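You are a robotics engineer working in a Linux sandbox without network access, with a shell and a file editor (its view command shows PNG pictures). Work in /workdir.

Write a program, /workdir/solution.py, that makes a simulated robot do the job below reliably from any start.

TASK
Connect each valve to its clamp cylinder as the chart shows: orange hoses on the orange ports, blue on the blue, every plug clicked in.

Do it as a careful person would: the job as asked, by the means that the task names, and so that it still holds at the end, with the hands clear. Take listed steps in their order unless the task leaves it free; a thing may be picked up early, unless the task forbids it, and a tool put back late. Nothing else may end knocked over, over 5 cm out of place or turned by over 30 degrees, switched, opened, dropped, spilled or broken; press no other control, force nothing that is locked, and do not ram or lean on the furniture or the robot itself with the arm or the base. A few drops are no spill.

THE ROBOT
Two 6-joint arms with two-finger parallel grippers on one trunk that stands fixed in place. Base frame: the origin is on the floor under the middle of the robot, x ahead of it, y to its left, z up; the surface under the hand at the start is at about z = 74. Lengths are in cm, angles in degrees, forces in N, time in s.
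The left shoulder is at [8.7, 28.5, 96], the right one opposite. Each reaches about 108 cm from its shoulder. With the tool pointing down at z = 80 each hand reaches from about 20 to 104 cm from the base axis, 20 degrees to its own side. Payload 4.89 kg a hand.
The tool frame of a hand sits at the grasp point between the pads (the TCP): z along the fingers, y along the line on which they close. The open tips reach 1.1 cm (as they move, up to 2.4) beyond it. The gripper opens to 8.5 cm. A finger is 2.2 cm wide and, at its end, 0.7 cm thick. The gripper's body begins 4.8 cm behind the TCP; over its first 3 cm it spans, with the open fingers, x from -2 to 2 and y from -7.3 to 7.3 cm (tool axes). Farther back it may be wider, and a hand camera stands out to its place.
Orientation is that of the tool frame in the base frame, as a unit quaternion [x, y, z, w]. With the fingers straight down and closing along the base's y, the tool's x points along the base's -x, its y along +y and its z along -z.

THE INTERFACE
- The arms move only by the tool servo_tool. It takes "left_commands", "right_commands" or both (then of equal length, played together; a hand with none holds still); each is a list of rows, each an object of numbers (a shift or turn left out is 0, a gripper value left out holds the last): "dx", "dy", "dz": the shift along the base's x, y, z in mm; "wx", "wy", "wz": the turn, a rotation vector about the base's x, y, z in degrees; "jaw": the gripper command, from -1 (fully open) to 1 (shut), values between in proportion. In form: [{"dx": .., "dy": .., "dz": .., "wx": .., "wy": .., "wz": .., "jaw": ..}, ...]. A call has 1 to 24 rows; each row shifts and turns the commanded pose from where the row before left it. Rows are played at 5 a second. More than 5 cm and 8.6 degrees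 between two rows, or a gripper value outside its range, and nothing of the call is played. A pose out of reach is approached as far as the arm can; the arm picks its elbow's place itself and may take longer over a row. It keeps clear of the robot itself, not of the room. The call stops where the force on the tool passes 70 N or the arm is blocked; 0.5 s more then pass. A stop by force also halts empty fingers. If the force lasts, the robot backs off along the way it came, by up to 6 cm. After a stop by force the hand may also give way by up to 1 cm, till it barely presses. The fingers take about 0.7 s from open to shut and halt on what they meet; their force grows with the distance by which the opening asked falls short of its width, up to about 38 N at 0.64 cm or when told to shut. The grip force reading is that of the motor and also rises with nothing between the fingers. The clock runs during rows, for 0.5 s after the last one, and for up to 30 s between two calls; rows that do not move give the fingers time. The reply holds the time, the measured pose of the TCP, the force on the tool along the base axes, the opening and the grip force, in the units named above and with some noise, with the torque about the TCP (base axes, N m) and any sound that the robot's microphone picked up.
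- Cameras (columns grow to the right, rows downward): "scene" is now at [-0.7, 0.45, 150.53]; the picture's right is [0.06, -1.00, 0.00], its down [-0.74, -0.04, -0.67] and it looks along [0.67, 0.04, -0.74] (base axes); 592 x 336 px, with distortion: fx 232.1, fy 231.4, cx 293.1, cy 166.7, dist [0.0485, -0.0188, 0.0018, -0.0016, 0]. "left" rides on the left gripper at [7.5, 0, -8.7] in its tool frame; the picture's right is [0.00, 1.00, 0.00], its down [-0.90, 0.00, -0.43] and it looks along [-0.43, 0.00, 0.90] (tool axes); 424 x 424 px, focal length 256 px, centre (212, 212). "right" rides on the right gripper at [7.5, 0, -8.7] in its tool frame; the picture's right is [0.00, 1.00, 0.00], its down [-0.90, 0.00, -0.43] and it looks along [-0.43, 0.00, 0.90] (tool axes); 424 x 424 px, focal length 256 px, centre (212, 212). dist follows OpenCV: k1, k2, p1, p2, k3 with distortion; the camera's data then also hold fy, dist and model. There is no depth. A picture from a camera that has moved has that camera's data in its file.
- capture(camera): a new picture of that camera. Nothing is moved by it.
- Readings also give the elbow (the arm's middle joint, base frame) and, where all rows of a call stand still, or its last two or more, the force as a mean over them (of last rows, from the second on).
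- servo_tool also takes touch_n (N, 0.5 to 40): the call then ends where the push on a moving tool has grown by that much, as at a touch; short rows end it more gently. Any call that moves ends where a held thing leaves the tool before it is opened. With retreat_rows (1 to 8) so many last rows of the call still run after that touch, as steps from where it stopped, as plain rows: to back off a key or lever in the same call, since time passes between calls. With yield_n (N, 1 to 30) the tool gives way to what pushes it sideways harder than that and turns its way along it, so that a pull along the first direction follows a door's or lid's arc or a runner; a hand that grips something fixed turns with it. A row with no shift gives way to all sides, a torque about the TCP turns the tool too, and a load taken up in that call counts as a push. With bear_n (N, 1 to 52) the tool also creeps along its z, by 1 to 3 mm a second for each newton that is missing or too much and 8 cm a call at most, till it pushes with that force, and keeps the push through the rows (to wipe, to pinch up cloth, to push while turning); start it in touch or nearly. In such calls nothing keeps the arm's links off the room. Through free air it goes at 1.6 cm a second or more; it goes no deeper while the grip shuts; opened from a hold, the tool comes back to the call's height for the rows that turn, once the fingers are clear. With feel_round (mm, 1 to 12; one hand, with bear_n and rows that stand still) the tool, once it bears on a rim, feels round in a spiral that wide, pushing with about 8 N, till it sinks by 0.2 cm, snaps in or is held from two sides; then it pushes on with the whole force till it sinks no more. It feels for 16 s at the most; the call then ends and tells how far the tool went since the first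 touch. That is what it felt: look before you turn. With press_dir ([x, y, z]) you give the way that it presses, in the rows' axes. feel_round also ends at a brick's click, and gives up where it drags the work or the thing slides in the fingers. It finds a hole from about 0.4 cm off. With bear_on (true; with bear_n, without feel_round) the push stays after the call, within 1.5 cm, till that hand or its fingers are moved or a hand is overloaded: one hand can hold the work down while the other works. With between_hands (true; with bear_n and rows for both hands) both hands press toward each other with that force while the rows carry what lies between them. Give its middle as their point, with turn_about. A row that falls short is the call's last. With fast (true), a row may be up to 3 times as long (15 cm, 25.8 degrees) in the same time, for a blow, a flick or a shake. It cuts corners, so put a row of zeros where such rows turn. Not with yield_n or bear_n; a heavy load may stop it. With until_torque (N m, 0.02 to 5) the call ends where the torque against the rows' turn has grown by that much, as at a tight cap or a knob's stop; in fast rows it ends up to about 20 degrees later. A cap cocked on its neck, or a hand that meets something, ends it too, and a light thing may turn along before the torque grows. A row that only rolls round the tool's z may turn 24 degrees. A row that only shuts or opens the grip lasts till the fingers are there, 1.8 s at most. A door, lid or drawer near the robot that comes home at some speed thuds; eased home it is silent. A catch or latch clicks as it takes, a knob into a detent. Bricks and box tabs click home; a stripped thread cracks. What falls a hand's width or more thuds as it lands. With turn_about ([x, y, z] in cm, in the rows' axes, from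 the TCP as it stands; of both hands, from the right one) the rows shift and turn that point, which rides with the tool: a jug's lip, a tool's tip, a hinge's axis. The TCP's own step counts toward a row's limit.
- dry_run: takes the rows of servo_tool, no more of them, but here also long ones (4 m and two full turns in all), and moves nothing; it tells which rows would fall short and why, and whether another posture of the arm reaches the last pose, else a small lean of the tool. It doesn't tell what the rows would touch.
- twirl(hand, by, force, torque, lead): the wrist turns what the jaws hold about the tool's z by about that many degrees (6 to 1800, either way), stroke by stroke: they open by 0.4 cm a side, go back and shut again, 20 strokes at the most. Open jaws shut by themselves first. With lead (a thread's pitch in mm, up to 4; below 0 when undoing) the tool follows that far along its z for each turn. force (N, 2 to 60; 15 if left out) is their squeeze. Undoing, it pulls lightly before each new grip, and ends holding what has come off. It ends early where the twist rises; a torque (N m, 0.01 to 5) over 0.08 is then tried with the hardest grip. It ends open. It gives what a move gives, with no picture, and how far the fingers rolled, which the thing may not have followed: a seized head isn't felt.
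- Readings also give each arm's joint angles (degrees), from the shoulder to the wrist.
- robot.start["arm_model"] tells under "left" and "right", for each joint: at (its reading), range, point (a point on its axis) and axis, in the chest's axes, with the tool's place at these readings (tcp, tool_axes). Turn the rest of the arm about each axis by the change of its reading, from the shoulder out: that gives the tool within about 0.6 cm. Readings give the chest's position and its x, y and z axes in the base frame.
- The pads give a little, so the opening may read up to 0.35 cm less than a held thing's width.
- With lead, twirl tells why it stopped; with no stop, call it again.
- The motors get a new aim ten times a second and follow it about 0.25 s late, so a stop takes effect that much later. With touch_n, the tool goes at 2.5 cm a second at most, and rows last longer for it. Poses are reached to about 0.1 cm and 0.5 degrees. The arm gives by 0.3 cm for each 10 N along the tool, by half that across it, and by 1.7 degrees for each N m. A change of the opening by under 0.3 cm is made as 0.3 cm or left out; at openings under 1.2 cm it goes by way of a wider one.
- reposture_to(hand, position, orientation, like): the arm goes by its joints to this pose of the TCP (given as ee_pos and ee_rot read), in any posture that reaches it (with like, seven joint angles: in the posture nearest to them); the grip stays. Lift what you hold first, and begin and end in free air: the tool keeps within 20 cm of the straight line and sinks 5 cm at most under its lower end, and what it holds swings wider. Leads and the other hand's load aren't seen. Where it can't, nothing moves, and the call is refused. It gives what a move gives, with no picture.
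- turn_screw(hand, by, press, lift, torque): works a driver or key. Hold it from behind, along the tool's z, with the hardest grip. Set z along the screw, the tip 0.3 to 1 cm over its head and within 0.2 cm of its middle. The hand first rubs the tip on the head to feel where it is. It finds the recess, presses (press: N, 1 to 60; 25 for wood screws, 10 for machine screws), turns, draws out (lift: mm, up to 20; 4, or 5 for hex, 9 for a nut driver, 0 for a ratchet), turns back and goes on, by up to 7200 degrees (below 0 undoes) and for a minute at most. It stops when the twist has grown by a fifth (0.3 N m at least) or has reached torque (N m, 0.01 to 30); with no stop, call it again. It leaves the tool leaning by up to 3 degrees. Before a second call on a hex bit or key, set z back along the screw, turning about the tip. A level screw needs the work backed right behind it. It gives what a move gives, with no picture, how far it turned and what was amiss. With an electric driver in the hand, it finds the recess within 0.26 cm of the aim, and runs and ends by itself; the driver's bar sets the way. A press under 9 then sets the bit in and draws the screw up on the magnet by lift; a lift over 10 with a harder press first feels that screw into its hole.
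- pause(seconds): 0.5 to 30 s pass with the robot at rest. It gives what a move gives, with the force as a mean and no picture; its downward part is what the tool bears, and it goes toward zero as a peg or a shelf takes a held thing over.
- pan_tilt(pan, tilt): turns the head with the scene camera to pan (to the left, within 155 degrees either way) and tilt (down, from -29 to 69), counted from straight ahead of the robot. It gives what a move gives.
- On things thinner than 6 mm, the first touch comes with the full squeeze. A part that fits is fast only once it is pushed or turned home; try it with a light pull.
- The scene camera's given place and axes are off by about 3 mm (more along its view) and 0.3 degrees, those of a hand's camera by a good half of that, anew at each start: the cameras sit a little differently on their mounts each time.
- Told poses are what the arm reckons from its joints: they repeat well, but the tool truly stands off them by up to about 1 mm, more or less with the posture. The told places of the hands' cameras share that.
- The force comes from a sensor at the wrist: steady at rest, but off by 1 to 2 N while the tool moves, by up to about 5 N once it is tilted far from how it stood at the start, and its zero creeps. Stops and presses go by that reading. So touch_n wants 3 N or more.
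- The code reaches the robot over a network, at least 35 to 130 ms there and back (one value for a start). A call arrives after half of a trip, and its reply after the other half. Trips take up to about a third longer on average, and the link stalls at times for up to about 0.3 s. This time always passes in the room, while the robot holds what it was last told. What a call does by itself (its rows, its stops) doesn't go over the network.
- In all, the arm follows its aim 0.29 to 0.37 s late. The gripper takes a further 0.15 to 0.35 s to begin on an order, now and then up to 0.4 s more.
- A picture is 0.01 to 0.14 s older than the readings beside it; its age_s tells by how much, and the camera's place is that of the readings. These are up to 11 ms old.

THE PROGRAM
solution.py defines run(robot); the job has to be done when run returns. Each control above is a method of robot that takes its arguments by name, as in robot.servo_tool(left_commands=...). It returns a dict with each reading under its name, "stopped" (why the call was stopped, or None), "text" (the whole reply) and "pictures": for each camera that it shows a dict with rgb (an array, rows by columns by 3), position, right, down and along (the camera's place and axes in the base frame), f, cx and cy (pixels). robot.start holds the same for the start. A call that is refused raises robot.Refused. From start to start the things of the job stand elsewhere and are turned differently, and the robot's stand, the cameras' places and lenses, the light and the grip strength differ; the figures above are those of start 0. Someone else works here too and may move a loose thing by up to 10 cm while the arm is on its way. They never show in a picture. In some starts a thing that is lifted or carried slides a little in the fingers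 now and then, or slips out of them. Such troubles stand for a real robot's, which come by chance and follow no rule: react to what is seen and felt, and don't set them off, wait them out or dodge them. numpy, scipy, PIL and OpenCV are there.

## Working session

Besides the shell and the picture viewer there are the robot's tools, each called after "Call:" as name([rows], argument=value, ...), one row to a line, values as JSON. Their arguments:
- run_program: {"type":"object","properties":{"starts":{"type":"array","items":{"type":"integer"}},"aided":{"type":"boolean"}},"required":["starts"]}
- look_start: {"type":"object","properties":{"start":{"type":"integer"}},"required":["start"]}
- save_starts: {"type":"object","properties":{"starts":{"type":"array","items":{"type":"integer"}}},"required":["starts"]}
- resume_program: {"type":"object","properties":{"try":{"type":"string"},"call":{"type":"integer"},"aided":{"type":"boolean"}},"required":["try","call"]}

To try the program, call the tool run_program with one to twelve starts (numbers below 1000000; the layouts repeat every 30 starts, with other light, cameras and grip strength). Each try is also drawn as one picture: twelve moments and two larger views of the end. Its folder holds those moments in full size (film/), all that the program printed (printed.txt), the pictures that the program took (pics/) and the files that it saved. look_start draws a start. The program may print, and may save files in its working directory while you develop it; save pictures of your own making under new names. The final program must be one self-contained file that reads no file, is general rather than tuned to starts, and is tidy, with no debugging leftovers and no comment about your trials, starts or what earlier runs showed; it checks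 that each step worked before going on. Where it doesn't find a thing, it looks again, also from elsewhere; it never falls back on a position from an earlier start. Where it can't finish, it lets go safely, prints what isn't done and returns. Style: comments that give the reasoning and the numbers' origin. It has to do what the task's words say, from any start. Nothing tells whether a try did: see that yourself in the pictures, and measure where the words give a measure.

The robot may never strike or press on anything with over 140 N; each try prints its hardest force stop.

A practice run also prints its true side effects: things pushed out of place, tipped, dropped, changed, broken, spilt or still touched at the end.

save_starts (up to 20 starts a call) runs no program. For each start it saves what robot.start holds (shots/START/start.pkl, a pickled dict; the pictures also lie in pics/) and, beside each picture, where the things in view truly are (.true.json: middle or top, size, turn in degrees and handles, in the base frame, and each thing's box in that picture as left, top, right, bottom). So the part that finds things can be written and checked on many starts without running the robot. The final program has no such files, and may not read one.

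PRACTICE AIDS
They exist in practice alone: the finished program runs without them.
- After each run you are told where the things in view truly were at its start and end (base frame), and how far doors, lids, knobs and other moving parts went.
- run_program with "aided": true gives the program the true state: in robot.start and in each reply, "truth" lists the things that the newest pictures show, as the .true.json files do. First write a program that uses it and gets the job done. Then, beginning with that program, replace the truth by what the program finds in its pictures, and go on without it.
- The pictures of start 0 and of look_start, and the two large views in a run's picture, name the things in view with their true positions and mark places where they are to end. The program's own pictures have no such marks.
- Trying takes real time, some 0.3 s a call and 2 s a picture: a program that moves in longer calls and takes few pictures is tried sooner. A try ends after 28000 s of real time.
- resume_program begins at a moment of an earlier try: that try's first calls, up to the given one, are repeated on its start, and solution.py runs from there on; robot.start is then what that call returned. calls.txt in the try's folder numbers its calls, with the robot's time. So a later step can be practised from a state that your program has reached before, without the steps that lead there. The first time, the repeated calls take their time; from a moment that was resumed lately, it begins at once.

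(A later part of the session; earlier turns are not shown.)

```bash
cd /workdir && cat src/c_view.py src/d_vision.py
```

```text
# ---------------------------------------------------------------- pictures
COLOURED = 0.2                   # the least that a colour map shows on a part of that colour


class View:
    """A picture with its camera, and for each colour a map of how strongly it shows."""

    def __init__(self, picture):
        self.position = np.array(picture["position"], float)
        self.axes = np.array([picture[k] for k in ("right", "down", "along")], float)
        self.focal = np.array([picture["f"], picture.get("fy", picture["f"])])
        self.middle = np.array([picture["cx"], picture["cy"]]) - 0.5     # from corners to pixel centres
        self.dist = picture.get("dist")
        self.rgb = np.asarray(picture["rgb"], np.float32)
        red, _, blue = np.moveaxis(self.rgb, 2, 0)
        # Red less blue, as a share of the brightness: about 0.5 on the orange parts, -0.4 on the
        # blue ones and under 0.15 on bench and metal. The 40 keeps the grain of dark parts out,
        # and the cap at 380 keeps highlights from washing the colour out.
        warmth = (red - blue) / (np.minimum(self.rgb.sum(2), 380) + 40)
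        self.colour = (warmth, -warmth)
        # The plain difference blends evenly across a blurred edge, so edges are placed by that.
        self.contrast = (red - blue, blue - red)

    def project(self, points):
        c = (np.asarray(points) - self.position) @ self.axes.T
        x, y = np.moveaxis(c[..., :2] / np.maximum(c[..., 2:], 1e-3), -1, 0)
        if self.dist is not None:
            k1, k2, p1, p2, k3 = self.dist
            r2 = np.minimum(x * x + y * y, 3.0)       # the lens model holds only within the picture
            gain = 1 + r2 * (k1 + r2 * (k2 + r2 * k3))
            x, y = (x * gain + 2 * p1 * x * y + p2 * (r2 + 2 * x * x),
                    y * gain + p1 * (r2 + 2 * y * y) + 2 * p2 * x * y)
        return np.stack([x, y], -1) * self.focal + self.middle

    def rays(self, pixels):
        """Directions through pixels of a hand's camera, which has no distortion."""
        xy = (np.asarray(pixels, float) - self.middle) / self.focal
        return unit(np.concatenate([xy, np.ones_like(xy[..., :1])], -1) @ self.axes)

    def sample(self, image, pixels, outside=0.0):
        flat = np.clip(pixels, -1e4, 1e4).astype(np.float32).reshape(-1, pixels.shape[-2], 2)
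        values = cv2.remap(image, flat, None, cv2.INTER_LINEAR, borderValue=outside)
        return values.reshape(pixels.shape[:-1] + image.shape[2:])

    def shade(self, colour, points):
        return self.sample(self.colour[colour], self.project(points))

    def edges(self, colour, pixels, normals, reach):
        """How far along each normal, within reach, the colour ends; and where it clearly does."""
        steps = np.arange(-reach - 1.5, reach + 1.6, 0.5)
        level = self.sample(self.contrast[colour], pixels[:, None] + steps[:, None] * normals[:, None])
        drop = level[:, :-4] - level[:, 4:]
        rows, peak = np.arange(len(drop)), 1 + drop[:, 1:-1].argmax(1)
        before, top, after = (drop[rows, peak + k] for k in (-1, 0, 1))
        shift = steps[peak + 2] + 0.25 * (after - before) / np.maximum(2 * top - before - after, 1e-3)
        inside, outside = (self.sample(self.colour[colour], pixels + (shift + k)[:, None] * normals, 1.0)
                           for k in (-2, 2.5))
        return shift, (top >= np.maximum(before, after)) & (inside > COLOURED) & (outside < inside - 0.12)


def finger_skew(view):
    """How far to the right (cm) of a hand camera's middle the fingers' plane of symmetry shows.
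    Their tips are 12.5 cm from the lens and fill rows 245 to 300."""
    band = cv2.GaussianBlur(np.log(view.rgb[245:300].sum(2) + 30), (0, 0), 1.0)
    slope = np.tanh(cv2.Sobel(band, cv2.CV_32F, 1, 0) / 1.5)
    shifts = np.arange(-16, 17)
    match = np.array([-(slope * np.roll(slope[:, ::-1], shift, 1))[:, 60:-60].sum() for shift in shifts])
    best = 1 + match[1:-1].argmax()
    before, top, after = match[best - 1:best + 2]
    shift = shifts[best] + np.clip(0.5 * (after - before) / (2 * top - before - after), -1, 1)
    return shift / 2 * 12.5 / view.focal[0]


def grid(low, high, z, pitch):
    """Points on a level plane; the first index runs along x."""
    x, y = (np.arange(a, b, pitch) for a, b in zip(low, high))
    return np.stack(np.broadcast_arrays(x[:, None], y[None, :], z), -1)


def rig_pose(x, y, z, yaw):
    return Pose(np.array([x, y, z]), Rotation.from_euler("z", yaw, degrees=True).as_matrix())


def spot_rig(view):
    """The rig's rough pose, by laying the pattern of its 16 rings over the bench; or None."""
    pitch = 0.25
    plane = grid((25, -60), (120, 60), TABLE + PORT_HEIGHT, pitch)
    warmth = view.shade(ORANGE, plane)
    spots = cv2.GaussianBlur(warmth, (0, 0), 0.6 / pitch) - cv2.GaussianBlur(warmth, (0, 0), 1.8 / pitch)
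    spots = np.tanh(spots / 0.15)                     # no single ring may outweigh the others
    best = (0.35, None)                               # a full match scores 0.55 to 0.75
    for yaw in range(-30, 31):
        cells = np.round(rig_pose(0, 0, 0, yaw).place(PORTS)[:, :2] / pitch).astype(int)
        score = sum((-1) ** k * np.roll(spots, tuple(-cell), (0, 1)) for k, cell in enumerate(cells)) / 16
        at = np.unravel_index(score.argmax(), score.shape)
        if score[at] > best[0]:
            best = (score[at], rig_pose(*plane[at], yaw))
    return best[1]


def chart_points(rig, across, up):
    lean = np.radians(CHART_LEAN)
    return rig.place(np.stack(np.broadcast_arrays(
        CHART_BEHIND + up * np.sin(lean), across, up * np.cos(lean) - PORT_HEIGHT), -1))


def read_chart(view, rig):
    """For each valve the cylinder that the chart's lines lead to, and how far to the left of the
    rig's middle the chart stands; None if that isn't plain."""
    pitch = 0.125
    flat = grid((0, -35), (32, 35), 0, pitch)
    warmth = view.shade(ORANGE, chart_points(rig, flat[..., 1], flat[..., 0]))
    spots = cv2.GaussianBlur(warmth, (0, 0), 0.35 / pitch) - cv2.GaussianBlur(warmth, (0, 0), 1.2 / pitch)
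    # Two rows of four boxes, each with an orange dot and, to its right, a blue one.
    layout = {(row, box, colour): np.round(np.array([-9.65 * row, -8.95 * box - 2.85 * colour]) / pitch).astype(int)
              for row, box, colour in product(range(2), range(4), range(2))}
    # The chart may be turned a little, so each dot is allowed 0.6 cm of play.
    near = [cv2.dilate(sign * spots, np.ones((11, 11))) + sign * spots for sign in (1, -1)]
    score = sum(np.roll(np.tanh(near[key[2]] / 0.3), tuple(-cell), (0, 1)) for key, cell in layout.items())
    corner = np.array(np.unravel_index(score.argmax(), score.shape))
    window = np.array(list(product(range(-7, 8), repeat=2)))
    dots = {}
    for key, cell in layout.items():
        cells = (corner + cell + window) % spots.shape
        dots[key] = cells[np.argmax((-1) ** key[2] * spots[tuple(cells.T)])]
    # A line drops 1.6 cm from a valve's dot, runs straight across, and drops 1.6 cm to the cylinder's.
    stub = np.array([1.6 / pitch, 0])
    thin = warmth - cv2.medianBlur(((warmth + 1) * 127).astype(np.uint8), 21) / 127 + 1
    drawn = np.zeros((4, 4))
    for valve, cylinder, colour in product(range(4), range(4), range(2)):
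        line = np.linspace(dots[0, valve, colour] - stub, dots[1, cylinder, colour] + stub, 60).round().astype(int)
        ink = cv2.dilate((-1) ** colour * thin, np.ones((3, 3)))
        drawn[valve, cylinder] += np.mean(ink[tuple((line % ink.shape).T)] > 0.05) / 2
    links = max(permutations(range(4)), key=lambda order: drawn[range(4), order].sum())
    middle = np.mean([flat[tuple(cell)][1] for cell in dots.values()])
    return (links, middle) if drawn[range(4), links].min() > 0.7 else None


def fit_outlines(outline, views, spread, reaches, play=0.1):
    """Fits a model to the colour edges in some views.

    outline(values, view) gives for points on the model's outline their colours, places,
    tangents and outward directions. The values start at zero and are held there by `spread`.
    Each view may also be shifted by about `play` pixels, and its edges may lie a little outward
    or inward, as shading and blur make them. Returns the values, and for each view which of the
    points were seen where the model puts them.
    """
    count = len(spread)
    spread = np.r_[spread, np.tile([play, play, 0.3], len(views))]
    x = np.zeros(len(spread))

    def misses(x):
        out = []
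        for view, extra, (targets, normals, _) in zip(views, x[count:].reshape(-1, 3), found):
            pixels = view.project(outline(x[:count], view)[1]) + extra[:2]
            out.append(dot(pixels - targets, normals) + extra[2])
        return out

    for reach in reaches:
        found = []
        for view, extra in zip(views, x[count:].reshape(-1, 3)):
            colours, points, tangents, outward = outline(x[:count], view)
            pixels = view.project(points)
            normals = unit(view.project(points + 0.01 * tangents) - pixels)[:, ::-1] * (1, -1)
            normals *= np.sign(dot(view.project(points + 0.01 * outward) - pixels, normals))[:, None]
            pixels += extra[:2]
            shift, clear = np.zeros(len(points)), np.zeros(len(points), bool)
            for colour in np.unique(colours):
                its = colours == colour
                shift[its], clear[its] = view.edges(colour, pixels[its], normals[its], reach)
            found.append((pixels + np.where(clear, shift, 0)[:, None] * normals, normals, clear))
        clear = np.concatenate([f[2] for f in found])
        # Gauss-Newton; edges far from the model, which belong to other things, count less and less.
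        for scale in reach * np.array([1, 0.5, 0.3, 0.2]):
            miss = np.concatenate(misses(x))
            slopes = np.array([np.concatenate(misses(x + step)) - miss for step in np.diag(spread * 1e-3)]).T * 1e3
            weight = clear / (1 + (miss / scale) ** 2) ** 2 / 0.4 ** 2       # an edge is good to 0.4 pixels
            normal = slopes.T @ (weight[:, None] * slopes) + np.eye(len(x))
            x -= spread * np.linalg.solve(normal, slopes.T @ (weight * miss) + x / spread)
    return x[:count], [f[2] & (np.abs(miss) < 1.0) for f, miss in zip(found, misses(x))]


def fit_rig(view, rig, shift, turn, reaches):
    """The rig's pose, from its rings, if it is within about `shift` and `turn` of the given one;
    and the share of each ring's outline that was seen."""
    outward = toward(np.arange(0, 360, 15.0) + 7.5)
    tangents = np.cross(UP, outward)
    # The outer edge of a ring is its foot on the near side and its top on the far side.
    near = dot(outward, unit(view.position - rig.place(PORTS))[:, None]) > 0

    def moved(values):
        return rig_pose(*(rig.p + values[:3]), azimuth_of(rig.R[:, 0]) + values[3])

    def outline(values, _):
        centres = moved(values).place(PORTS)[:, None]
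        points = np.concatenate([centres + RING_OUTER * outward - RING_THICK * near[..., None] * UP,
                                 centres + RING_INNER * outward], 1)
        return (np.repeat(np.arange(16) % 2, points.shape[1]), points.reshape(-1, 3),
                np.tile(tangents, (32, 1)), np.tile(np.r_[outward, -outward], (16, 1)))

    # A hand camera's axes are off by about 0.15 degrees, which is 0.7 pixels.
    values, seen = fit_outlines(outline, [view], [shift, shift, min(shift, 0.3), turn], reaches, play=0.7)
    return moved(values), seen[0].reshape(16, -1).mean(1)


def sleeve_outline(plug, colour, view):
    """The sleeve's two sides and the rim where it meets the collar. Its rear end is left out:
    that face is now lit and now in shadow, so its edge can't be relied on."""
    side = unit(np.cross(plug.axis, plug.centre - view.position))
    facing = np.cross(plug.axis, side)
    lengthwise = np.linspace(-0.82, 0.82, 12)[:, None] * plug.axis
    s, c = (f(np.radians(np.linspace(-55, 55, 12)))[:, None] for f in (np.sin, np.cos))
    points = np.r_[lengthwise + SLEEVE_RADIUS * side, lengthwise - SLEEVE_RADIUS * side,
                   SLEEVE_HALF * plug.axis + SLEEVE_RADIUS * (s * side + c * facing)]
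    tangents = np.r_[np.tile(plug.axis, (24, 1)), c * side - s * facing]
    return np.full(36, colour), plug.centre + points, tangents, np.repeat([side, -side, plug.axis], 12, 0)


def fit_plug(views, colour, guess, shift, turn, reaches=(6, 3, 2)):
    """A plug's pose from its sleeve's outline in some views; None unless each of them shows it.
    `shift` (along the base's axes) and `turn` (sideways, and up or down) tell how good the guess is."""
    axes = frame(guess.axis, np.cross(guess.axis, UP) + 1e-6)

    def moved(values):
        return Plug(guess.centre + values[:3], unit(axes @ np.r_[values[3:], 1]))

    best, seen = fit_outlines(lambda values, view: sleeve_outline(moved(values), colour, view), views,
                              np.r_[np.broadcast_to(shift, 3), np.radians(np.broadcast_to(turn, 2))], reaches)
    return moved(best) if np.reshape(seen, (len(views), 3, -1)).mean(2).min() > 0.45 else None


# What a plug looks like, as points on it and beside it: (along its axis, across it, toward the camera).
# It is coloured on the sleeve and the hose; not so on the ferrule between them, on collar and nose,
# and beside them all. Each of these marks has to be found, at least in part.
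PLUG_MARKS = (
    (1, [(along, across, 0.6) for along, across in product((-0.65, 0, 0.65), (-0.5, 0, 0.5))]),
    (1, [(along, 0, 0.3) for along in (-2.4, -2.7, -3.0)]),
    (-1, [(-1.5, 0, 0.45), (-1.7, 0, 0.45)]),
    (-1, [(1.45, across, 0.6) for across in (-0.5, 0, 0.5)] + [(2.5, 0, 0.3), (2.9, 0, 0.3)]),
    (-1, list(product((-0.6, 0, 0.6), (-1.15, 1.15), [0]))),
    (-1, list(product((-1.6, -2.4, -3.0), (-0.7, 0.7), [0]))))


def spot_plugs(view, colour, point, normal, axes):
    """Plugs of a colour whose sleeves lie about in that plane and point along one of `axes`."""
    rays = view.rays(np.stack(np.meshgrid(*map(np.arange, view.rgb.shape[1::-1])), -1))
    reach = dot(point - view.position, normal) / np.minimum(dot(rays, normal), -1e-3)
    # A point in a sleeve can be 0.5 cm from every edge; a hose's radius is only 0.3.
    thick = cv2.distanceTransform((view.colour[colour] > COLOURED).astype(np.uint8), cv2.DIST_L2, 5)
    cores = (thick * reach * dot(rays, view.axes[2]) / view.focal[0] > 0.5) & (reach < 60)
    centres = view.position + rays[cores] * reach[cores, None]
    centres = centres[np.unique(np.round(centres / 0.2), axis=0, return_index=True)[1]]
    scored = []
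    for centre in centres:
        sides = unit(np.cross(axes, centre - view.position))
        frames = np.stack([axes, sides, np.cross(axes, sides)], 1)
        shown = [sign * (view.shade(colour, centre + np.array(at) @ frames) - COLOURED) for sign, at in PLUG_MARKS]
        score = np.prod([expit(mark / 0.04).mean(1) for mark in shown], 0)
        scored.append((score.max(), Plug(centre, axes[score.argmax()])))
    plugs = []
    for score, plug in sorted(scored, key=lambda entry: -entry[0]):
        if score > 0.25 and all(np.linalg.norm(plug.centre - other.centre) > 1.4 for other in plugs):
            plugs.append(plug)
    return plugs


def plug_near(view, colour, guess, within):
    """The plug that a view shows about where it is guessed to lie or hang; or None."""
    if guess.axis[2] > -0.7:
        normal, shift, turn = UP, (0.5, 0.5, 0.1), (8, 3)
    else:
        normal, shift, turn = unit(view.position - guess.centre), 0.7, 8
    turns = Rotation.from_rotvec(np.arange(-40, 41, 4)[:, None] * normal, degrees=True)
    spotted = spot_plugs(view, colour, guess.centre, normal, turns.apply(guess.axis))
    for plug in sorted(spotted, key=lambda plug: np.linalg.norm(plug.centre - guess.centre)):
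        plug = fit_plug([view], colour, plug, shift, turn)
        if plug is not None and np.linalg.norm(plug.centre - guess.centre) < within:
            return plug
    return None


def plugs_in_space(views, colour, around):
    """Plugs within about 10 cm of that point's distance from the cameras, seen in two of the views."""
    spotted = []
    for view in views:
        normal = -view.axes[2]
        axes = toward(np.arange(0, 360, 6.0)) @ view.axes
        spotted.append([(view, plug) for nearer in (9, 4.5, 0, -6)
                        for plug in spot_plugs(view, colour, around + nearer * normal, normal, axes)])
    for first, second in combinations(spotted, 2):
        for (view_a, a), (view_b, b) in product(first, second):
            rays = unit(np.array([a.centre - view_a.position, b.centre - view_b.position]))
            reach = np.linalg.lstsq(rays.T * (1, -1), view_b.position - view_a.position, rcond=None)[0]
            points = np.array([view_a.position, view_b.position]) + reach[:, None] * rays
            if np.linalg.norm(points[0] - points[1]) < 1.0:
                # Each view gives a plane that holds the plug's axis.
                axis = unit(np.cross(np.cross(rays[0], a.axis), np.cross(rays[1], b.axis)) + 1e-9)
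                guess = Plug(points.mean(0), axis * np.sign(dot(axis, a.axis)))
                plug = fit_plug([view_a, view_b], colour, guess, 0.5, 15, (4, 3, 2))
                if plug is not None:
                    yield plug


def shows_seated(view, colour, port):
    """Whether a view from aside and above shows a sleeve just where that of a seated plug would be.
    A plug that has come unlatched stands 0.8 higher and shows its collar at the lowest points."""
    centre = standing(port - SEAT_DEPTH * UP).centre
    rim = SLEEVE_RADIUS * toward(azimuth_of(view.position - centre) + np.array([-30, 0, 30]))
    points = centre + rim[:, None] + np.array([-0.6, 0, 0.6])[:, None] * UP
    return view.shade(colour, points).min() > COLOURED
```

```bash
cd /workdir && cat src/e_bench.py src/f_plan.py
```

```text
# ---------------------------------------------------------------- hoses on the bench
# A plug on the bench. side: +1 if its hose bends off to the plug's right, else -1.
# whole: its hose shows unbroken up to the other plug, so nothing lies on it.
# crosses: its hose touches one of the other colour. clutter: points on the things round it.
Loose = namedtuple("Loose", "plug colour side whole crosses clutter")
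Grasp = namedtuple("Grasp", "cost grip opening sure style")


def plug_surface(plug):
    """Points on the upper half of a lying plug: ferrule, sleeve and collar, nose."""
    along = np.arange(-2, TIP_AHEAD + 0.1, 0.2)
    radius = np.select([along < -SLEEVE_HALF, along < 2], [0.45, SLEEVE_RADIUS], 0.3)
    turns = np.radians(np.arange(0, 181, 20))[:, None]
    ring = np.cos(turns) * unit(np.cross(plug.axis, UP)) + np.sin(turns) * UP
    return (plug.centre + along[:, None, None] * plug.axis + radius[:, None, None] * ring).reshape(-1, 3)


def on_bench(view, mask, height):
    """The points at that height over the bench which the pixels of a mask show."""
    rays = view.rays(np.argwhere(mask)[:, ::-1])
    return view.position + rays * (TABLE + height - view.position[2]) / rays[:, 2:]


def survey_bench(view, rig):
    """The plugs that lie in a view from above."""
    masks = [(shade > COLOURED).astype(np.uint8) for shade in view.colour]
    labels = [cv2.connectedComponents(mask)[1] for mask in masks]
    found, hoses = [], masks[0] | masks[1]
    for colour in (ORANGE, BLUE):
        for guess in spot_plugs(view, colour, (TABLE + SLEEVE_RADIUS) * UP, UP, toward(np.arange(0, 360, 5.0))):
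            plug = fit_plug([view], colour, guess, (0.3, 0.3, 0.1), (6, 3), (3, 2))
            # A plug that stands on a port looks much like one that lies on the bench behind it.
            off_ports = np.cross(rig.place(PORTS) + 2 * UP - view.position, unit(guess.centre - view.position))
            if plug is not None and np.linalg.norm(off_ports, axis=1).min() > 2.5:
                stub = view.project(plug.behind(np.linspace(2.2, 3.2, 6)[:, None]))
                found.append((plug, colour, int(view.sample(labels[colour].astype(np.float32), stub.round()).max())))
                outline = cv2.convexHull(view.project(plug_surface(plug)).round().astype(np.int32))
                cv2.fillPoly(hoses, [outline], 0)
                cv2.polylines(hoses, [outline], True, 0, 5)
    # Next to its plug, or across another, a hose's top is 1.1 over the bench.
    hose_tops = on_bench(view, hoses, 0.7) + 0.4 * UP
    loose = []
    for plug, colour, label in found:
        hose = (labels[colour] == label) & (label > 0)
        others = [other for other in found if other[0] is not plug]
        # The bend tells the side; the other plug doesn't, as the legs may lie crossed.
        course = on_bench(view, hose, 0.7) - plug.centre
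        behind = -dot(course, plug.axis)
        bend = course[behind > 0.7 * behind.max(initial=0)]
        clutter = np.vstack([hose_tops] + [plug_surface(other[0]) for other in others])
        loose.append(Loose(plug, colour, 1 if dot(bend, np.cross(plug.axis, UP)).sum() > 0 else -1,
                           label > 0 and any(other[1:] == (colour, label) for other in others),
                           bool((cv2.dilate(hose.astype(np.uint8), np.ones((7, 7))) & masks[1 - colour]).any()),
                           clutter[np.linalg.norm(clutter - plug.centre, axis=1) < 6]))
    return loose


def spot_tubes(view, colour):
    """(point, azimuth) where a view from above shows a straight piece of hose with room on each side
    for a finger, which comes down 1 to 1.7 from its middle."""
    depth = cv2.distanceTransform((view.colour[colour] > COLOURED).astype(np.uint8), cv2.DIST_L2, 5)
    points = on_bench(view, (depth > 0) & (depth >= cv2.dilate(depth, np.ones((3, 3)))), HOSE_RADIUS)
    points = points[np.unique(np.round(points / 0.5), axis=0, return_index=True)[1]]
    azimuths = np.arange(0, 180, 10.0)
    frames = np.stack([toward(azimuths), toward(azimuths + 90)], 1)
    tube = np.array(list(product((-1.6, -0.8, 0.8, 1.6), [0]))) @ frames
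    beside = np.array(list(product(np.linspace(-1.2, 1.2, 5), (-2.1, -1.6, -1.1, 1.1, 1.6, 2.1)))) @ frames
    for point in points:
        clear = np.abs(view.shade(colour, point + beside)).max(1) < COLOURED
        fit = clear * view.shade(colour, point + tube).min(1)
        if fit.max() > COLOURED:
            yield point, azimuths[fit.argmax()]


def grasps(item):
    """Ways to grip a lying plug. A flat grip along the plug will also do for plugging it in. A steep
    one needs less room and suits a plug that points any way, but has to be changed afterwards."""
    for slant, ahead in ((36, 0), (42, 0), (70, 0), (70, 1), (-70, 0), (-70, 1)):
        # A plug's axis is 0.8 over the bench and the pads' corner 0.1.
        grip = grip_for(slant, SLEEVE_RADIUS - 0.1, ahead)
        x, y, z = pose_for(grip, item.plug, UP).local(item.clutter).T
        # The play on each side of a finger that comes down between the plug and the nearest thing.
        # A finger is 0.7 thick at its pad's end and twice that from 1 cm farther back.
        abreast = np.abs(x) < PAD_HALF + 0.2
        pad, back = ((np.abs(y[abreast & (z < end + 0.2)]).min(initial=5) - SLEEVE_RADIUS - thick) / 2
                     for thick, end in ((0.7, PAD_END), (1.4, PAD_END - 1)))
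        opening = 2 * (SLEEVE_RADIUS + np.clip(back, 0.25, 0.8))
        sure = 0 < slant < 45
        cramp = (max(0.45 - pad, 0) / 0.2) ** 2 + 2 * np.clip(1 - back / 0.3, 0, 1)
        yield Grasp(cramp + abs(slant - 36) / 100 + ahead + 3 * (not sure), grip, opening, sure, (slant, ahead))


# ---------------------------------------------------------------- room to move, and the order of the hoses
ARCH_TOP = TABLE + 25            # no hose between two ports stands higher
MARGIN = 1.0                     # kept round the spheres that stand for the arm
# The ways in which a hand may lean over a port, as azimuths from the rig's x.
LEANS = {"left": np.arange(45, 196, 15), "right": np.arange(165, 316, 15)}
# Spheres round the fingers, the gap between them, and the nose of the plug that they hold (tool frame).
FINGERS = np.array([(0, 1.0, 1.3, 1.1), (0, -1.0, 1.3, 1.1), (0, 1.6, -1.5, 1.5), (0, -1.6, -1.5, 1.5),
                    (0, 0, -4, 2.2), (1.4, 0, 3.3, 0.7)])
RUNS = (0, 4, 8)                 # how far from the port it may come down, to pass under an arch
SPAN = 26                        # the widest that the plugs are drawn apart; the hose is 35 long

End = namedtuple("End", "port lean run")     # where a hand puts its end of a hose, and how


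def upright(grip, tip, lean):
    """The tool pose that holds a plug tip down at that point."""
    return pose_for(grip, standing(tip), toward(lean))


def arch(a, b):
    """Points on a hose between two ports: half an ellipse, 35 cm long, from the plugs' tops."""
    t = np.linspace(0, np.pi, 36)[:, None]
    height = np.sqrt(max(2 * (35 / np.pi) ** 2 - dot(a - b, a - b) / 4, 0))
    return (a + b) / 2 + np.cos(t) * (a - b) / 2 + (PLUG_TOP + height * np.sin(t)) * UP


class Room:
    """What stands on the bench, and whether the arms keep clear of it and of each other."""

    def __init__(self, rig):
        self.rig = rig
        self.yaw = azimuth_of(rig.R[:, 0])
        self.chart = (-30, 30)   # its extent along the rig's y; until it is read, all that it may be
        self.seated = set()      # ports whose plug has clicked in

    def port(self, index):
        return self.rig.place(PORTS[index])

    def at(self, x, y, z):
        """The point at x and y of the rig's frame and at the base's height z."""
        return self.rig.place((x, y, z - self.rig.p[2]))

    def way_in(self, end):
        """A plug's tip on its way: over the arches, where it turns in, over the port, and home."""
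        port = self.port(end.port)
        entry = port + end.run * toward(self.yaw + end.lean) + (2.5 + 0.5 * end.run) * UP
        return [np.r_[entry[:2], ARCH_TOP], entry, port + 2.5 * UP, port - SEAT_DEPTH * UP]

    def clearance(self, centres, arches):
        """How far spheres stay from bench, rig and chart, and if asked from the hoses on the rig."""
        local = self.rig.local(centres)
        lean = Rotation.from_euler("y", CHART_LEAN, degrees=True).as_matrix()
        gaps = [centres[..., 2] - TABLE, box_distance(local, RIG_LOW, RIG_HIGH),
                box_distance((local - (CHART_BEHIND, 0, -PORT_HEIGHT)) @ lean,
                             (0, self.chart[0], 0), (10, self.chart[1], CHART_HEIGHT))]
        if arches and self.seated:
            gaps.append(self.from_arches(centres, list(self.seated)))
        return (np.min(gaps, 0) - RADII).min()

    def from_arches(self, points, ports):
        ends = PORTS[ports]
        return box_distance(self.rig.local(points), ends.min(0), np.r_[ends.max(0)[:2], ARCH_TOP - self.rig.p[2]])

    def clear_of_arches(self, pose, margin=MARGIN):
        """Whether a gripper keeps that far from the space over all the ports."""
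        parts = np.r_[FINGERS, GRIPPER]
        return (self.from_arches(pose.place(parts[:, :3]), list(range(16))) - parts[:, 3]).min() > margin

    def can_go(self, routes, margin=MARGIN):
        """Whether {hand: poses} can be gone through; two routes are gone in step."""
        spheres = []
        for hand, poses in routes.items():
            slack, centres = hand.sweep(*poses)
            if slack < 0 or self.clearance(centres, True) < margin:
                return False
            spheres.append(centres)
        return len(spheres) < 2 or gap_between(*spheres) > margin


def gap_between(first, second):
    """The least gap between two arms' spheres, moment by moment."""
    distances = np.linalg.norm(first[..., :, None, :] - second[..., None, :, :], axis=-1)
    return (distances - RADII[:, None] - RADII).min((-3, -2, -1))


class Order:
    """Which hose goes on next, by which hand at which end, and coming from where.

    A gripper that comes down on a hose already there may bend it for good or trap it over the port,
    so the order is the one that keeps the grippers clearest of them, within the arms' easy reach.
    With 256 sets of finished hoses, the least cost still to come is simply worked out for every set.
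    """

    def __init__(self, room, hands, links):
        self.hands = hands
        # A hose is named by its valve's port.
        self.ports = [(k, 8 + 2 * links[k // 2] + k % 2) for k in range(8)]
        arches = np.array([arch(*map(room.port, ports)) for ports in self.ports])
        self.ends, self.strain, self.overlap, spheres, entries = {}, {}, {}, {}, {}
        for key in product(hands, range(16)):
            hand, port = key
            self.ends[key] = [End(port, lean, run) for lean, run in product(LEANS[hand.name], RUNS)]
            self.strain[key], self.overlap[key], spheres[key] = map(np.array, zip(*(
                self.rate(room, hand, end, arches) for end in self.ends[key])))
            entries[key] = np.array([room.way_in(end)[0] for end in self.ends[key]])
        self.crowding = {}
        for ports in self.ports + [ports[::-1] for ports in self.ports]:
            first, second = zip(hands, ports)
            gaps = np.array([gap_between(a[::2], spheres[second][:, ::2]) for a in spheres[first]])
            span = np.linalg.norm(entries[first][:, None] - entries[second], axis=-1)
            self.crowding[ports] = np.where((gaps < MARGIN) | (span > SPAN), np.inf, np.maximum(5 - gaps, 0) ** 2 / 4)
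        self.to_come = {frozenset(range(8)): 0.0}
        for count in range(7, -1, -1):
            for done in map(frozenset, combinations(range(8), count)):
                self.to_come[done] = self.choices(done)[0][0]

    def rate(self, room, hand, end, arches):
        """The cost of a way onto a port in itself, and for each hose that may be there by then."""
        poses = [upright(HANGING_GRIP, tip, room.yaw + end.lean) for tip in room.way_in(end)]
        poses.append(poses[-1].backed(24))
        slack, centres = hand.sweep(*poses, samples=5)
        if slack < 0 or room.clearance(centres, False) < MARGIN:
            return np.inf, np.zeros(8), centres
        # A gripper that leans under its own hose hooks it on the way out.
        far_end = sum(next(ports for ports in self.ports if end.port in ports)) - end.port
        under = max(75 - angle_between(PORTS[far_end] - PORTS[end.port], toward(end.lean)), 0)
        strain = ((max(25 - slack, 0) / 12) ** 2 + (under / 12) ** 2
                  + ((wrap(end.lean - 180) * hand.side + 45) / 90) ** 2 + end.run / 20)
        places = np.concatenate([np.linspace(a.p, b.p, 5) for a, b in zip(poses, poses[1:])])
        spheres = np.concatenate([places[:, None] + FINGERS[:, :3] @ poses[0].R.T, centres], 1)
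        gaps = np.linalg.norm(arches[:, :, None, None] - spheres, axis=-1) - np.r_[FINGERS[:, 3], RADII]
        # An arch's top may stand 2.5 cm off its plane and gives way easily; near its plugs it does neither.
        # The farther from the seat it is met, the farther it is pushed.
        height = (arches[..., 2] - arches[:, :1, 2])[..., None] / 12
        met = np.clip((0.7 + 1.8 * height - gaps.min(-1)) / (1.2 + 2.8 * height), 0, 1) ** 2
        far = np.linalg.norm(places - poses[-2].p, axis=1)
        return strain, (met * (1 + far / 8) * (1 + 4 * np.exp(-3 * height))).max(2).sum(1) / 2, centres

    def costs(self, hand, port, done, failed=()):
        """Of each way onto a port. Ways like the (hand, End) that have `failed` cost more."""
        costs = self.strain[hand, port] + self.overlap[hand, port][:, list(done)].sum(1)
        for its_hand, its in failed:
            if (its_hand, its.port) == (hand, port):
                costs += [3 * max(1 - abs(end.lean - its.lean) / 40, 0) * (1 + (end.run == its.run))
                          for end in self.ends[hand, port]]
        return costs

    def choices(self, done, failed=()):
        """(cost, hose, {hand: End}) for each hose still to do and both ways round, the best first."""
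        choices = []
        for hose in set(range(8)) - done:
            for ports in (self.ports[hose], self.ports[hose][::-1]):
                keys = list(zip(self.hands, ports))
                first, second = (self.costs(*key, done, failed) for key in keys)
                cost = first[:, None] + second + self.crowding[ports]
                picks = np.unravel_index(cost.argmin(), cost.shape)
                choices.append((cost.min() + self.to_come[done | {hose}], hose,
                                {key[0]: self.ends[key][k] for key, k in zip(keys, picks)}))
        return sorted(choices, key=lambda choice: choice[0])
```

```bash
cd /workdir && sed -n 1,330p src/g_job.py
```

```text
# ---------------------------------------------------------------- the job
CARRY = TABLE + 18               # a plug's tip at this height lets the other hang clear of the rig
AIRING = TABLE + 33              # and at this height even if the hose hangs straight down
FRONT = -33                      # along the rig's x: room for both hands between the robot and the rig
CLICK = ("snap", "click")        # what the microphone may call a plug's latching
PATIENCE = 18                    # troubles in a row, with no hose put on, before the job is given up

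# Where to try for a port's hole: (toward the gripper, across). The hole takes a tip from 0.2 cm off.
# The pads fix a plug across their plane but not within it, so the search runs mostly that way.
PROBES = ((0, 0), (-0.25, 0), (0.25, 0), (0, 0.22), (0, -0.22), (-0.5, 0), (0.5, 0))

# A way to hand the free plug over: the holder's lean, the free plug's bearing from the held one,
# the taker's lean, and a cost for awkward postures and for the twist that this will leave in the hose.
Layout = namedtuple("Layout", "holder_lean bearing taker_lean cost")
Pick = namedtuple("Pick", "cost item hand grasp way_out")


def lean_of(pose):
    return azimuth_of(-pose.R[:, 2])


class Job(Driver):
    def __init__(self, robot):
        super().__init__(robot)
        self.room = None
        self.order = None
        self.loose = []              # the plugs last seen on the bench
        self.colour = None           # of the hose in hand
        self.ends = {}               # where each hand is to put its end of that
        self.at_ports = False        # whether the hands are on their way there, or there
        self.inspected = False       # whether the rig has been looked over since it was last touched
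        self.flat_grip_holds = True  # whether the shallow grip from the bench is still trusted for plugging in
        # What has been tried for the present hose; each try makes a like one less likely.
        self.tried_grasps, self.tried_layouts, self.failed_ends = [], [], []

    def holders(self):
        return [hand for hand in self.hands if hand.grip is not None]

    def done(self):
        """The hoses that are on."""
        return frozenset(hose for hose, ports in enumerate(self.order.ports) if self.room.seated.issuperset(ports))

    def destinations(self):
        return [choice for choice in self.order.choices(self.done(), self.failed_ends) if choice[0] < np.inf]

    # ------------------------------------------------------------ places for the hands
    def over(self, hand, x, y, height):
        """The hand with its camera looking straight down on that place of the rig's frame."""
        return camera_pose(self.room.at(x, y, TABLE + height), -90 * hand.side, -CAMERA_TILT)

    def home(self, hand):
        """Where a hand waits: over the hoses of its own side, all of them in its view."""
        return self.over(hand, -17, 41 * hand.side, 39)

    def front(self, hand, grip, z=CARRY):
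        """Off the rig's near corner, from where a held plug is brought to the hand-over."""
        return upright(grip, self.room.at(FRONT, 26 * hand.side, z), 90 * hand.side)

    def go_home(self, hands):
        low = {hand: self.pose(hand).at_height(ARCH_TOP) for hand in hands if self.pose(hand).p[2] < ARCH_TOP - 3}
        if low:
            self.move_toward(low)
        self.move({hand: self.home(hand) for hand in hands}, jaw=OPEN)

    def let_go(self, hands, gap):
        """Opens the fingers and draws back along them, through the space that the gripper has
        taken up, till it is clear of the hoses on the rig."""
        for hand in hands:
            hand.grip = None
        self.open_to(hands, gap)
        self.move_toward({hand: self.pose(hand).backed(4) for hand in hands}, step=1.5)
        goals = {}
        for hand in hands:
            for distance in range(4, 30, 2):
                goals[hand] = self.pose(hand).backed(distance)
                if self.room.clear_of_arches(goals[hand]):
                    break
        self.move_toward(goals, step=2.0)

    # ------------------------------------------------------------ rig and chart
    def find_rig(self):
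        rig = spot_rig(View(self.robot.start["pictures"]["scene"]))
        for pan, tilt in ((0, 45), (20, 50), (-20, 50), (0, 60)):
            if rig is None:
                self.move({hand: camera_pose((55, 55 * hand.side, 115), -90 * hand.side, -CAMERA_TILT)
                           for hand in self.hands})
                self.note(self.robot.pan_tilt(pan=pan, tilt=tilt))
                rig = spot_rig(self.picture("scene"))
        if rig is None:
            raise Trouble("the rig was not found")
        self.room = Room(rig)
        self.go_home(self.hands)
        found = [self.measure_rig(hand) for hand in (self.right, self.left)]
        self.room = Room(rig_pose(*np.mean([rig.p for rig in found], 0),
                                  np.mean([azimuth_of(rig.R[:, 0]) for rig in found])))

    def measure_rig(self, hand):
        """The rig's pose as a hand's camera sees it, and that camera's true place. An error along
        its view shows, from straight above, as one of the ports' height."""
        for x, y, height in ((-12, 7, 31), (-16, 12, 34), (-8, 12, 28)):
            self.move({hand: self.over(hand, x, y * hand.side, height)})
            view = self.picture(hand.name)
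            skew = finger_skew(view)
            view.position -= skew * view.axes[0]
            rough = spot_rig(view)
            if rough is not None:
                rig, seen = fit_rig(view, rough, 0.5, 1.0, (5, 3, 2))
                if np.sum(seen > 0.6) >= 8:
                    hand.lens_shift = np.array([-skew, 0, rig.p[2] - TABLE - PORT_HEIGHT])
                    if hand is self.right:
                        self.go_home([hand])
                    return rig.at_height(TABLE + PORT_HEIGHT)
        raise Trouble("the rig's ports could not be made out")

    def find_links(self):
        for spot in ((-20, 0, 24), (-26, 7, 26), (-26, -7, 26), (-16, 0, 22)):
            # The camera looks level, so that the chart lies in the half of the picture that has no fingers.
            self.move({self.left: camera_pose(self.room.rig.place(spot), self.room.yaw + 180, 62)})
            chart = read_chart(self.look(self.left), self.room.rig)
            if chart is not None:
                links, middle = chart
                print("The chart shows", ", ".join(f"V{v + 1} to C{c + 1}" for v, c in enumerate(links)))
                self.room.chart = (middle - CHART_HALF, middle + CHART_HALF)
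                self.order = Order(self.room, self.hands, links)
                return self.go_home([self.left])
        raise Trouble("the chart could not be read")

    # ------------------------------------------------------------ taking a plug
    def can_reach(self, hand, *poses):
        other = self.other(hand)
        return self.room.can_go({hand: poses, other: [self.pose(other)]}, margin=0) and self.would_reach(hand, *poses)

    def measure(self, hand, plug, within, ready, opening):
        """A plug's pose from two pictures with no turn between them. The first is taken from aside
        and from so far back that the fingers hide nothing, the second from the pose ready(plug).
        Where the plug doesn't stand out from what is behind it, a step aside helps."""
        away = np.sign(dot(ready(plug).R[:, 1], ready(plug).p - self.pose(self.other(hand)).p))
        views = []
        for steps in (((-3, 7, -7), (-3, -7, -7), (-3, 4, -7), (-3, -4, -7)),
                      ((0, 0, 0), (0, -2.5, -1), (-2.5, 0, -1), (0, 2.5, -1))):
            poses = [Pose(ready(plug).place(np.multiply(step, (1, away, 1))), ready(plug).R) for step in steps]
            for pose in islice((pose for pose in poses if self.can_reach(hand, pose)), 2 + 2 * len(views)):
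                self.move({hand: pose}, jaw=opening)
                view = self.look(hand)
                found = plug_near(view, self.colour, plug, 2.5 if views else within)
                if found and views:
                    found = fit_plug(views + [view], self.colour, found, 0.7, 15, (8, 4, 2, 2))
                if found:
                    break
            else:
                raise NotSeen("the plug is not where it should be")
            views, plug = views + [view], found
        return plug

    def take(self, hand, guess, within, aim, side, way_in, opening):
        """Measures a plug and grips it as near as can be to `aim`, with the gripper toward `side`.
        The hand comes in along `way_in` (tool frame)."""
        def ready(plug):
            pose = pose_for(aim, plug, side)
            return Pose(pose.place(way_in), pose.R)

        plug = self.measure(hand, guess, within, ready, opening)
        pose = pose_for(aim, plug, side)
        # The pads' lowest corner keeps 0.1 over the bench, whose height is known better than the plug's.
        corners = pose.place([(x * PAD_HALF, y * opening / 2, PAD_END) for x, y in product((1, -1), repeat=2)])
        pose = pose.shifted(max(0, TABLE + 0.1 - corners[:, 2].min()) * UP)
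        if not self.can_reach(hand, ready(plug), pose):
            raise NotSeen("the plug is out of reach where it is")
        self.move({hand: Pose(pose.place(0.6 * np.array(way_in)), pose.R)})
        self.close_in(hand, pose, opening)
        grip = plug.seen_from(self.pose(hand))
        self.shut(hand)
        # The pads bring the plug into their middle plane and leave it as it was within that plane.
        hand.grip, hand.hang = Plug(grip.centre * (1, 0, 1), unit(grip.axis * (1, 0, 1))), USUAL_HANG

    def close_in(self, hand, pose, opening):
        """The last stretch. A finger that lands on a neighbouring plug sweeps that aside and tries again."""
        for sweep in (5.0, 6.5):
            try:
                return self.move({hand: pose}, step=0.4, touch_n=5)
            except Blocked:
                self.move({hand: self.pose(hand).shifted(0.2 * UP)})
                self.open_to([hand], sweep)
                self.open_to([hand], opening)
        return self.move({hand: pose}, step=0.4, touch_n=10)

    def shut(self, hand):
        self.open_to([hand], 0)
        if not self.holds(hand):
            raise Trouble("the fingers shut on no plug")

    # ------------------------------------------------------------ from the bench
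    def ways_out(self, hand, grasp, plug):
        """Routes that lift a lying plug, turn it tip down well away from the rig, and bring it to the front."""
        x, y, _ = self.room.rig.local(plug.tip)
        pose = pose_for(grasp.grip, plug, UP)
        flank = self.room.at(np.clip(x, -20, -12), hand.side * max(hand.side * y, 32), CARRY)
        # A steep grip may have to turn the plug right round, so it first lifts the whole hose.
        lifted = pose.shifted(10 * UP - 3 * plug.axis if grasp.sure else 22 * UP - max(plug.tip[0] - 80, 0) * toward(0))
        return [[lifted, upright(grasp.grip, flank, lean), self.front(hand, grasp.grip)]
                for lean in (180, 90 * hand.side)]

    def tried(self, place, style):
        """What a grasp costs for being like those that have been tried."""
        return sum(np.exp(-np.linalg.norm(place - its_place) / 3) * (5 + 4 * (style == its_style))
                   for its_place, its_style in self.tried_grasps)

    def choose(self):
        """The best Pick among the loose plugs, costed from the best that the order allows; or None."""
        destinations, later = self.destinations(), {}
        for (cost, hose, ends), hand, side in product(destinations, self.hands, (1, -1)):
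            cost += min(layout.cost for layout in self.layouts(hand, 90 * side, ends)) - destinations[0][0]
            later[hose % 2, hand, side] = min(later.get((hose % 2, hand, side), np.inf), cost)
        options = []
        for item in self.loose:
            # A hose that lies across another is best taken first, and one under another last.
            # One that lies on the rig has to go before others are put on over it.
            lie = -2 * item.crosses if item.whole else 1 + 4 * item.crosses
            behind = self.room.rig.local(item.plug.behind(12))
            lie -= 30 * (box_distance(behind, RIG_LOW, RIG_HIGH) == 0)
            for grasp, hand in product(grasps(item), self.hands):
                if (item.colour, hand, item.side) in later:
                    cost = later[item.colour, hand, item.side] + lie + grasp.cost
                    options.append(Pick(cost + self.tried(item.plug.centre, grasp.style), item, hand, grasp, None))
        for option in sorted(options, key=lambda option: option.cost):
            hand, grasp, plug = option.hand, option.grasp, option.item.plug
            pose, other = pose_for(grasp.grip, plug, UP), self.other(hand)
            for way_out in self.ways_out(hand, grasp, plug):
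                route = [self.home(hand), pose.shifted(4 * UP).backed(7), pose] + way_out
                if self.room.can_go({hand: route, other: [self.home(other)]}) and self.would_reach(hand, *route[1:]):
                    return option._replace(way_out=way_out)
        return None

    def search(self):
        """Chooses from what the waiting hands see; if that is nothing good, also from what they see
        elsewhere. Gives the choice, if any, and the views."""
        views = [self.look(hand) for hand in self.hands]
        self.loose = [item for view in views for item in survey_bench(view, self.room.rig)]
        choice = self.choose()
        for (x, y), hand in product(((-38, 18), (0, 41), (-36, 45), (-17, 56), (-17, 28)), self.hands):
            pose = self.over(hand, x, y * hand.side, 39)
            if (choice is None or choice.cost > 9) and self.room.can_go({hand: [self.home(hand), pose]}):
                self.move({hand: pose})
                views.append(self.look(hand))
                self.loose += [new for new in survey_bench(views[-1], self.room.rig)
                               if all(np.linalg.norm(new.plug.centre - old.plug.centre) > 1 for old in self.loose)]
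                self.go_home([hand])
                choice = self.choose()
        return choice, views

    def pinches(self, views, colours, near):
        """Routes on which a hand can take a hose by its tube and lay it out on the freest place at its side."""
        tubes = [tube for view, colour in product(views, colours) for tube in spot_tubes(view, colour)]
        tubes.sort(key=lambda tube: np.linalg.norm(tube[0] - near) + self.tried(tube[0], "tube"))
        for (point, azimuth), turn in product(tubes, (0, 180)):
            hand = self.left if self.room.rig.local(point)[1] > 0 else self.right
            # The pads end 0.15 over the bench. What hangs from them is taken round the rig's corner.
            pose = Pose(point + (PAD_END + 0.15 - HOSE_RADIUS) * UP, attitude(azimuth + turn, 0))
            place = self.free_places(hand)[0]
            route = [pose.shifted(10 * UP), pose, pose.shifted(14 * UP)] + [
                Pose(self.room.at(x, y * hand.side, z), pose.R)
                for x, y, z in ((FRONT, 26, AIRING), (place, 26, AIRING - 8), (place, 42, TABLE + 4))]
            if self.can_reach(hand, *route):
                yield hand, route

    def draw_out(self, views, colours, near):
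        """Where no plug can be got at, a hose is laid out afresh. It is pinched as close to `near` as
        can be. Tells whether that was done."""
        for hand, (ready, pose, *onward) in self.pinches(views, colours, near):
            self.tried_grasps.append((pose.p, "tube"))
            # A piece that stands off the bench is misplaced by a view from aside, but not by one from over it.
            self.move({hand: ready}, jaw=OPEN)
            view = self.look(hand)
            offsets = [(point - pose.p) * (1, 1, 0) for colour in colours for point, _ in spot_tubes(view, colour)]
            if not offsets or np.linalg.norm(offsets, axis=1).min() > 3:
                raise NotSeen("the hose is not where it should be")
            pose = pose.shifted(min(offsets, key=np.linalg.norm))
            self.move({hand: pose.shifted(3 * UP)}, jaw=2.0)
            self.close_in(hand, pose, 2.0)
            self.open_to([hand], 0)
            if abs(self.reading(hand, "finger_gap") - 2 * HOSE_RADIUS) > 0.4:
                raise Trouble("the fingers shut on no hose")
            for pose in onward:
                self.move({hand: pose}, step=3.0)
            self.let_go([hand], 4.0)
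            self.go_home([hand])
            return True
        return False

    def pick(self):
        choice, views = self.search()
        if choice is None:
            if self.draw_out(views, (ORANGE, BLUE), self.room.at(FRONT, 0, TABLE)):
                return
            raise Trouble("no loose hose is in reach")
        _, item, hand, grasp, way_out = choice
        # From this cost on, a finger has no play beside the plug.
        if grasp.cost > 7 and self.draw_out(views, [item.colour], item.plug.behind(7)):
            return
        self.colour, self.tried_layouts = item.colour, []
        self.tried_grasps.append((item.plug.centre, grasp.style))
        self.loose = [other for other in self.loose
                      if other.colour != item.colour or np.linalg.norm(other.plug.centre - item.plug.centre) > 6]
        self.take(hand, item.plug, 2.0, grasp.grip, UP, 4 * UP @ pose_for(grasp.grip, item.plug, UP).R, grasp.opening)
        hand.turn, hand.sure = 90 * item.side, grasp.sure and self.flat_grip_holds
        for pose in way_out:
            self.move({hand: pose})

    def free_places(self, hand):
        """Places along the rig's x to lay a hose down at that hand's side, the freest first."""
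        def crowding(x):
            place = self.room.at(x, 32 * hand.side, TABLE)
            return sum(np.exp(-np.linalg.norm(item.plug.behind(7) - place) / 5) for item in self.loose)

        return sorted(range(-36, 0, 4), key=crowding)

    def set_down(self, hand):
        """Lays the hose down, drawn out so that it lies open. It will be picked up by its other
        plug, which may suit better."""
        for x, heading in product(self.free_places(hand), (-90, 90)):
            plug = Plug(self.room.at(x, 25 * hand.side, TABLE + 1.6), toward(heading * hand.side))
            pose = pose_for(hand.grip, plug, UP)
            route = [self.front(hand, hand.grip, AIRING), pose.shifted(26 * UP - 14 * plug.axis), pose]
            if self.room.can_go({hand: route}) and self.would_reach(hand, *route):
                for pose in route:
                    self.move({hand: pose}, step=3.0)
                self.tried_grasps.append((plug.centre, None))
                self.let_go([hand], 4.0)
                return self.go_home([hand])
        raise Trouble("there is no place to lay the hose down")
```

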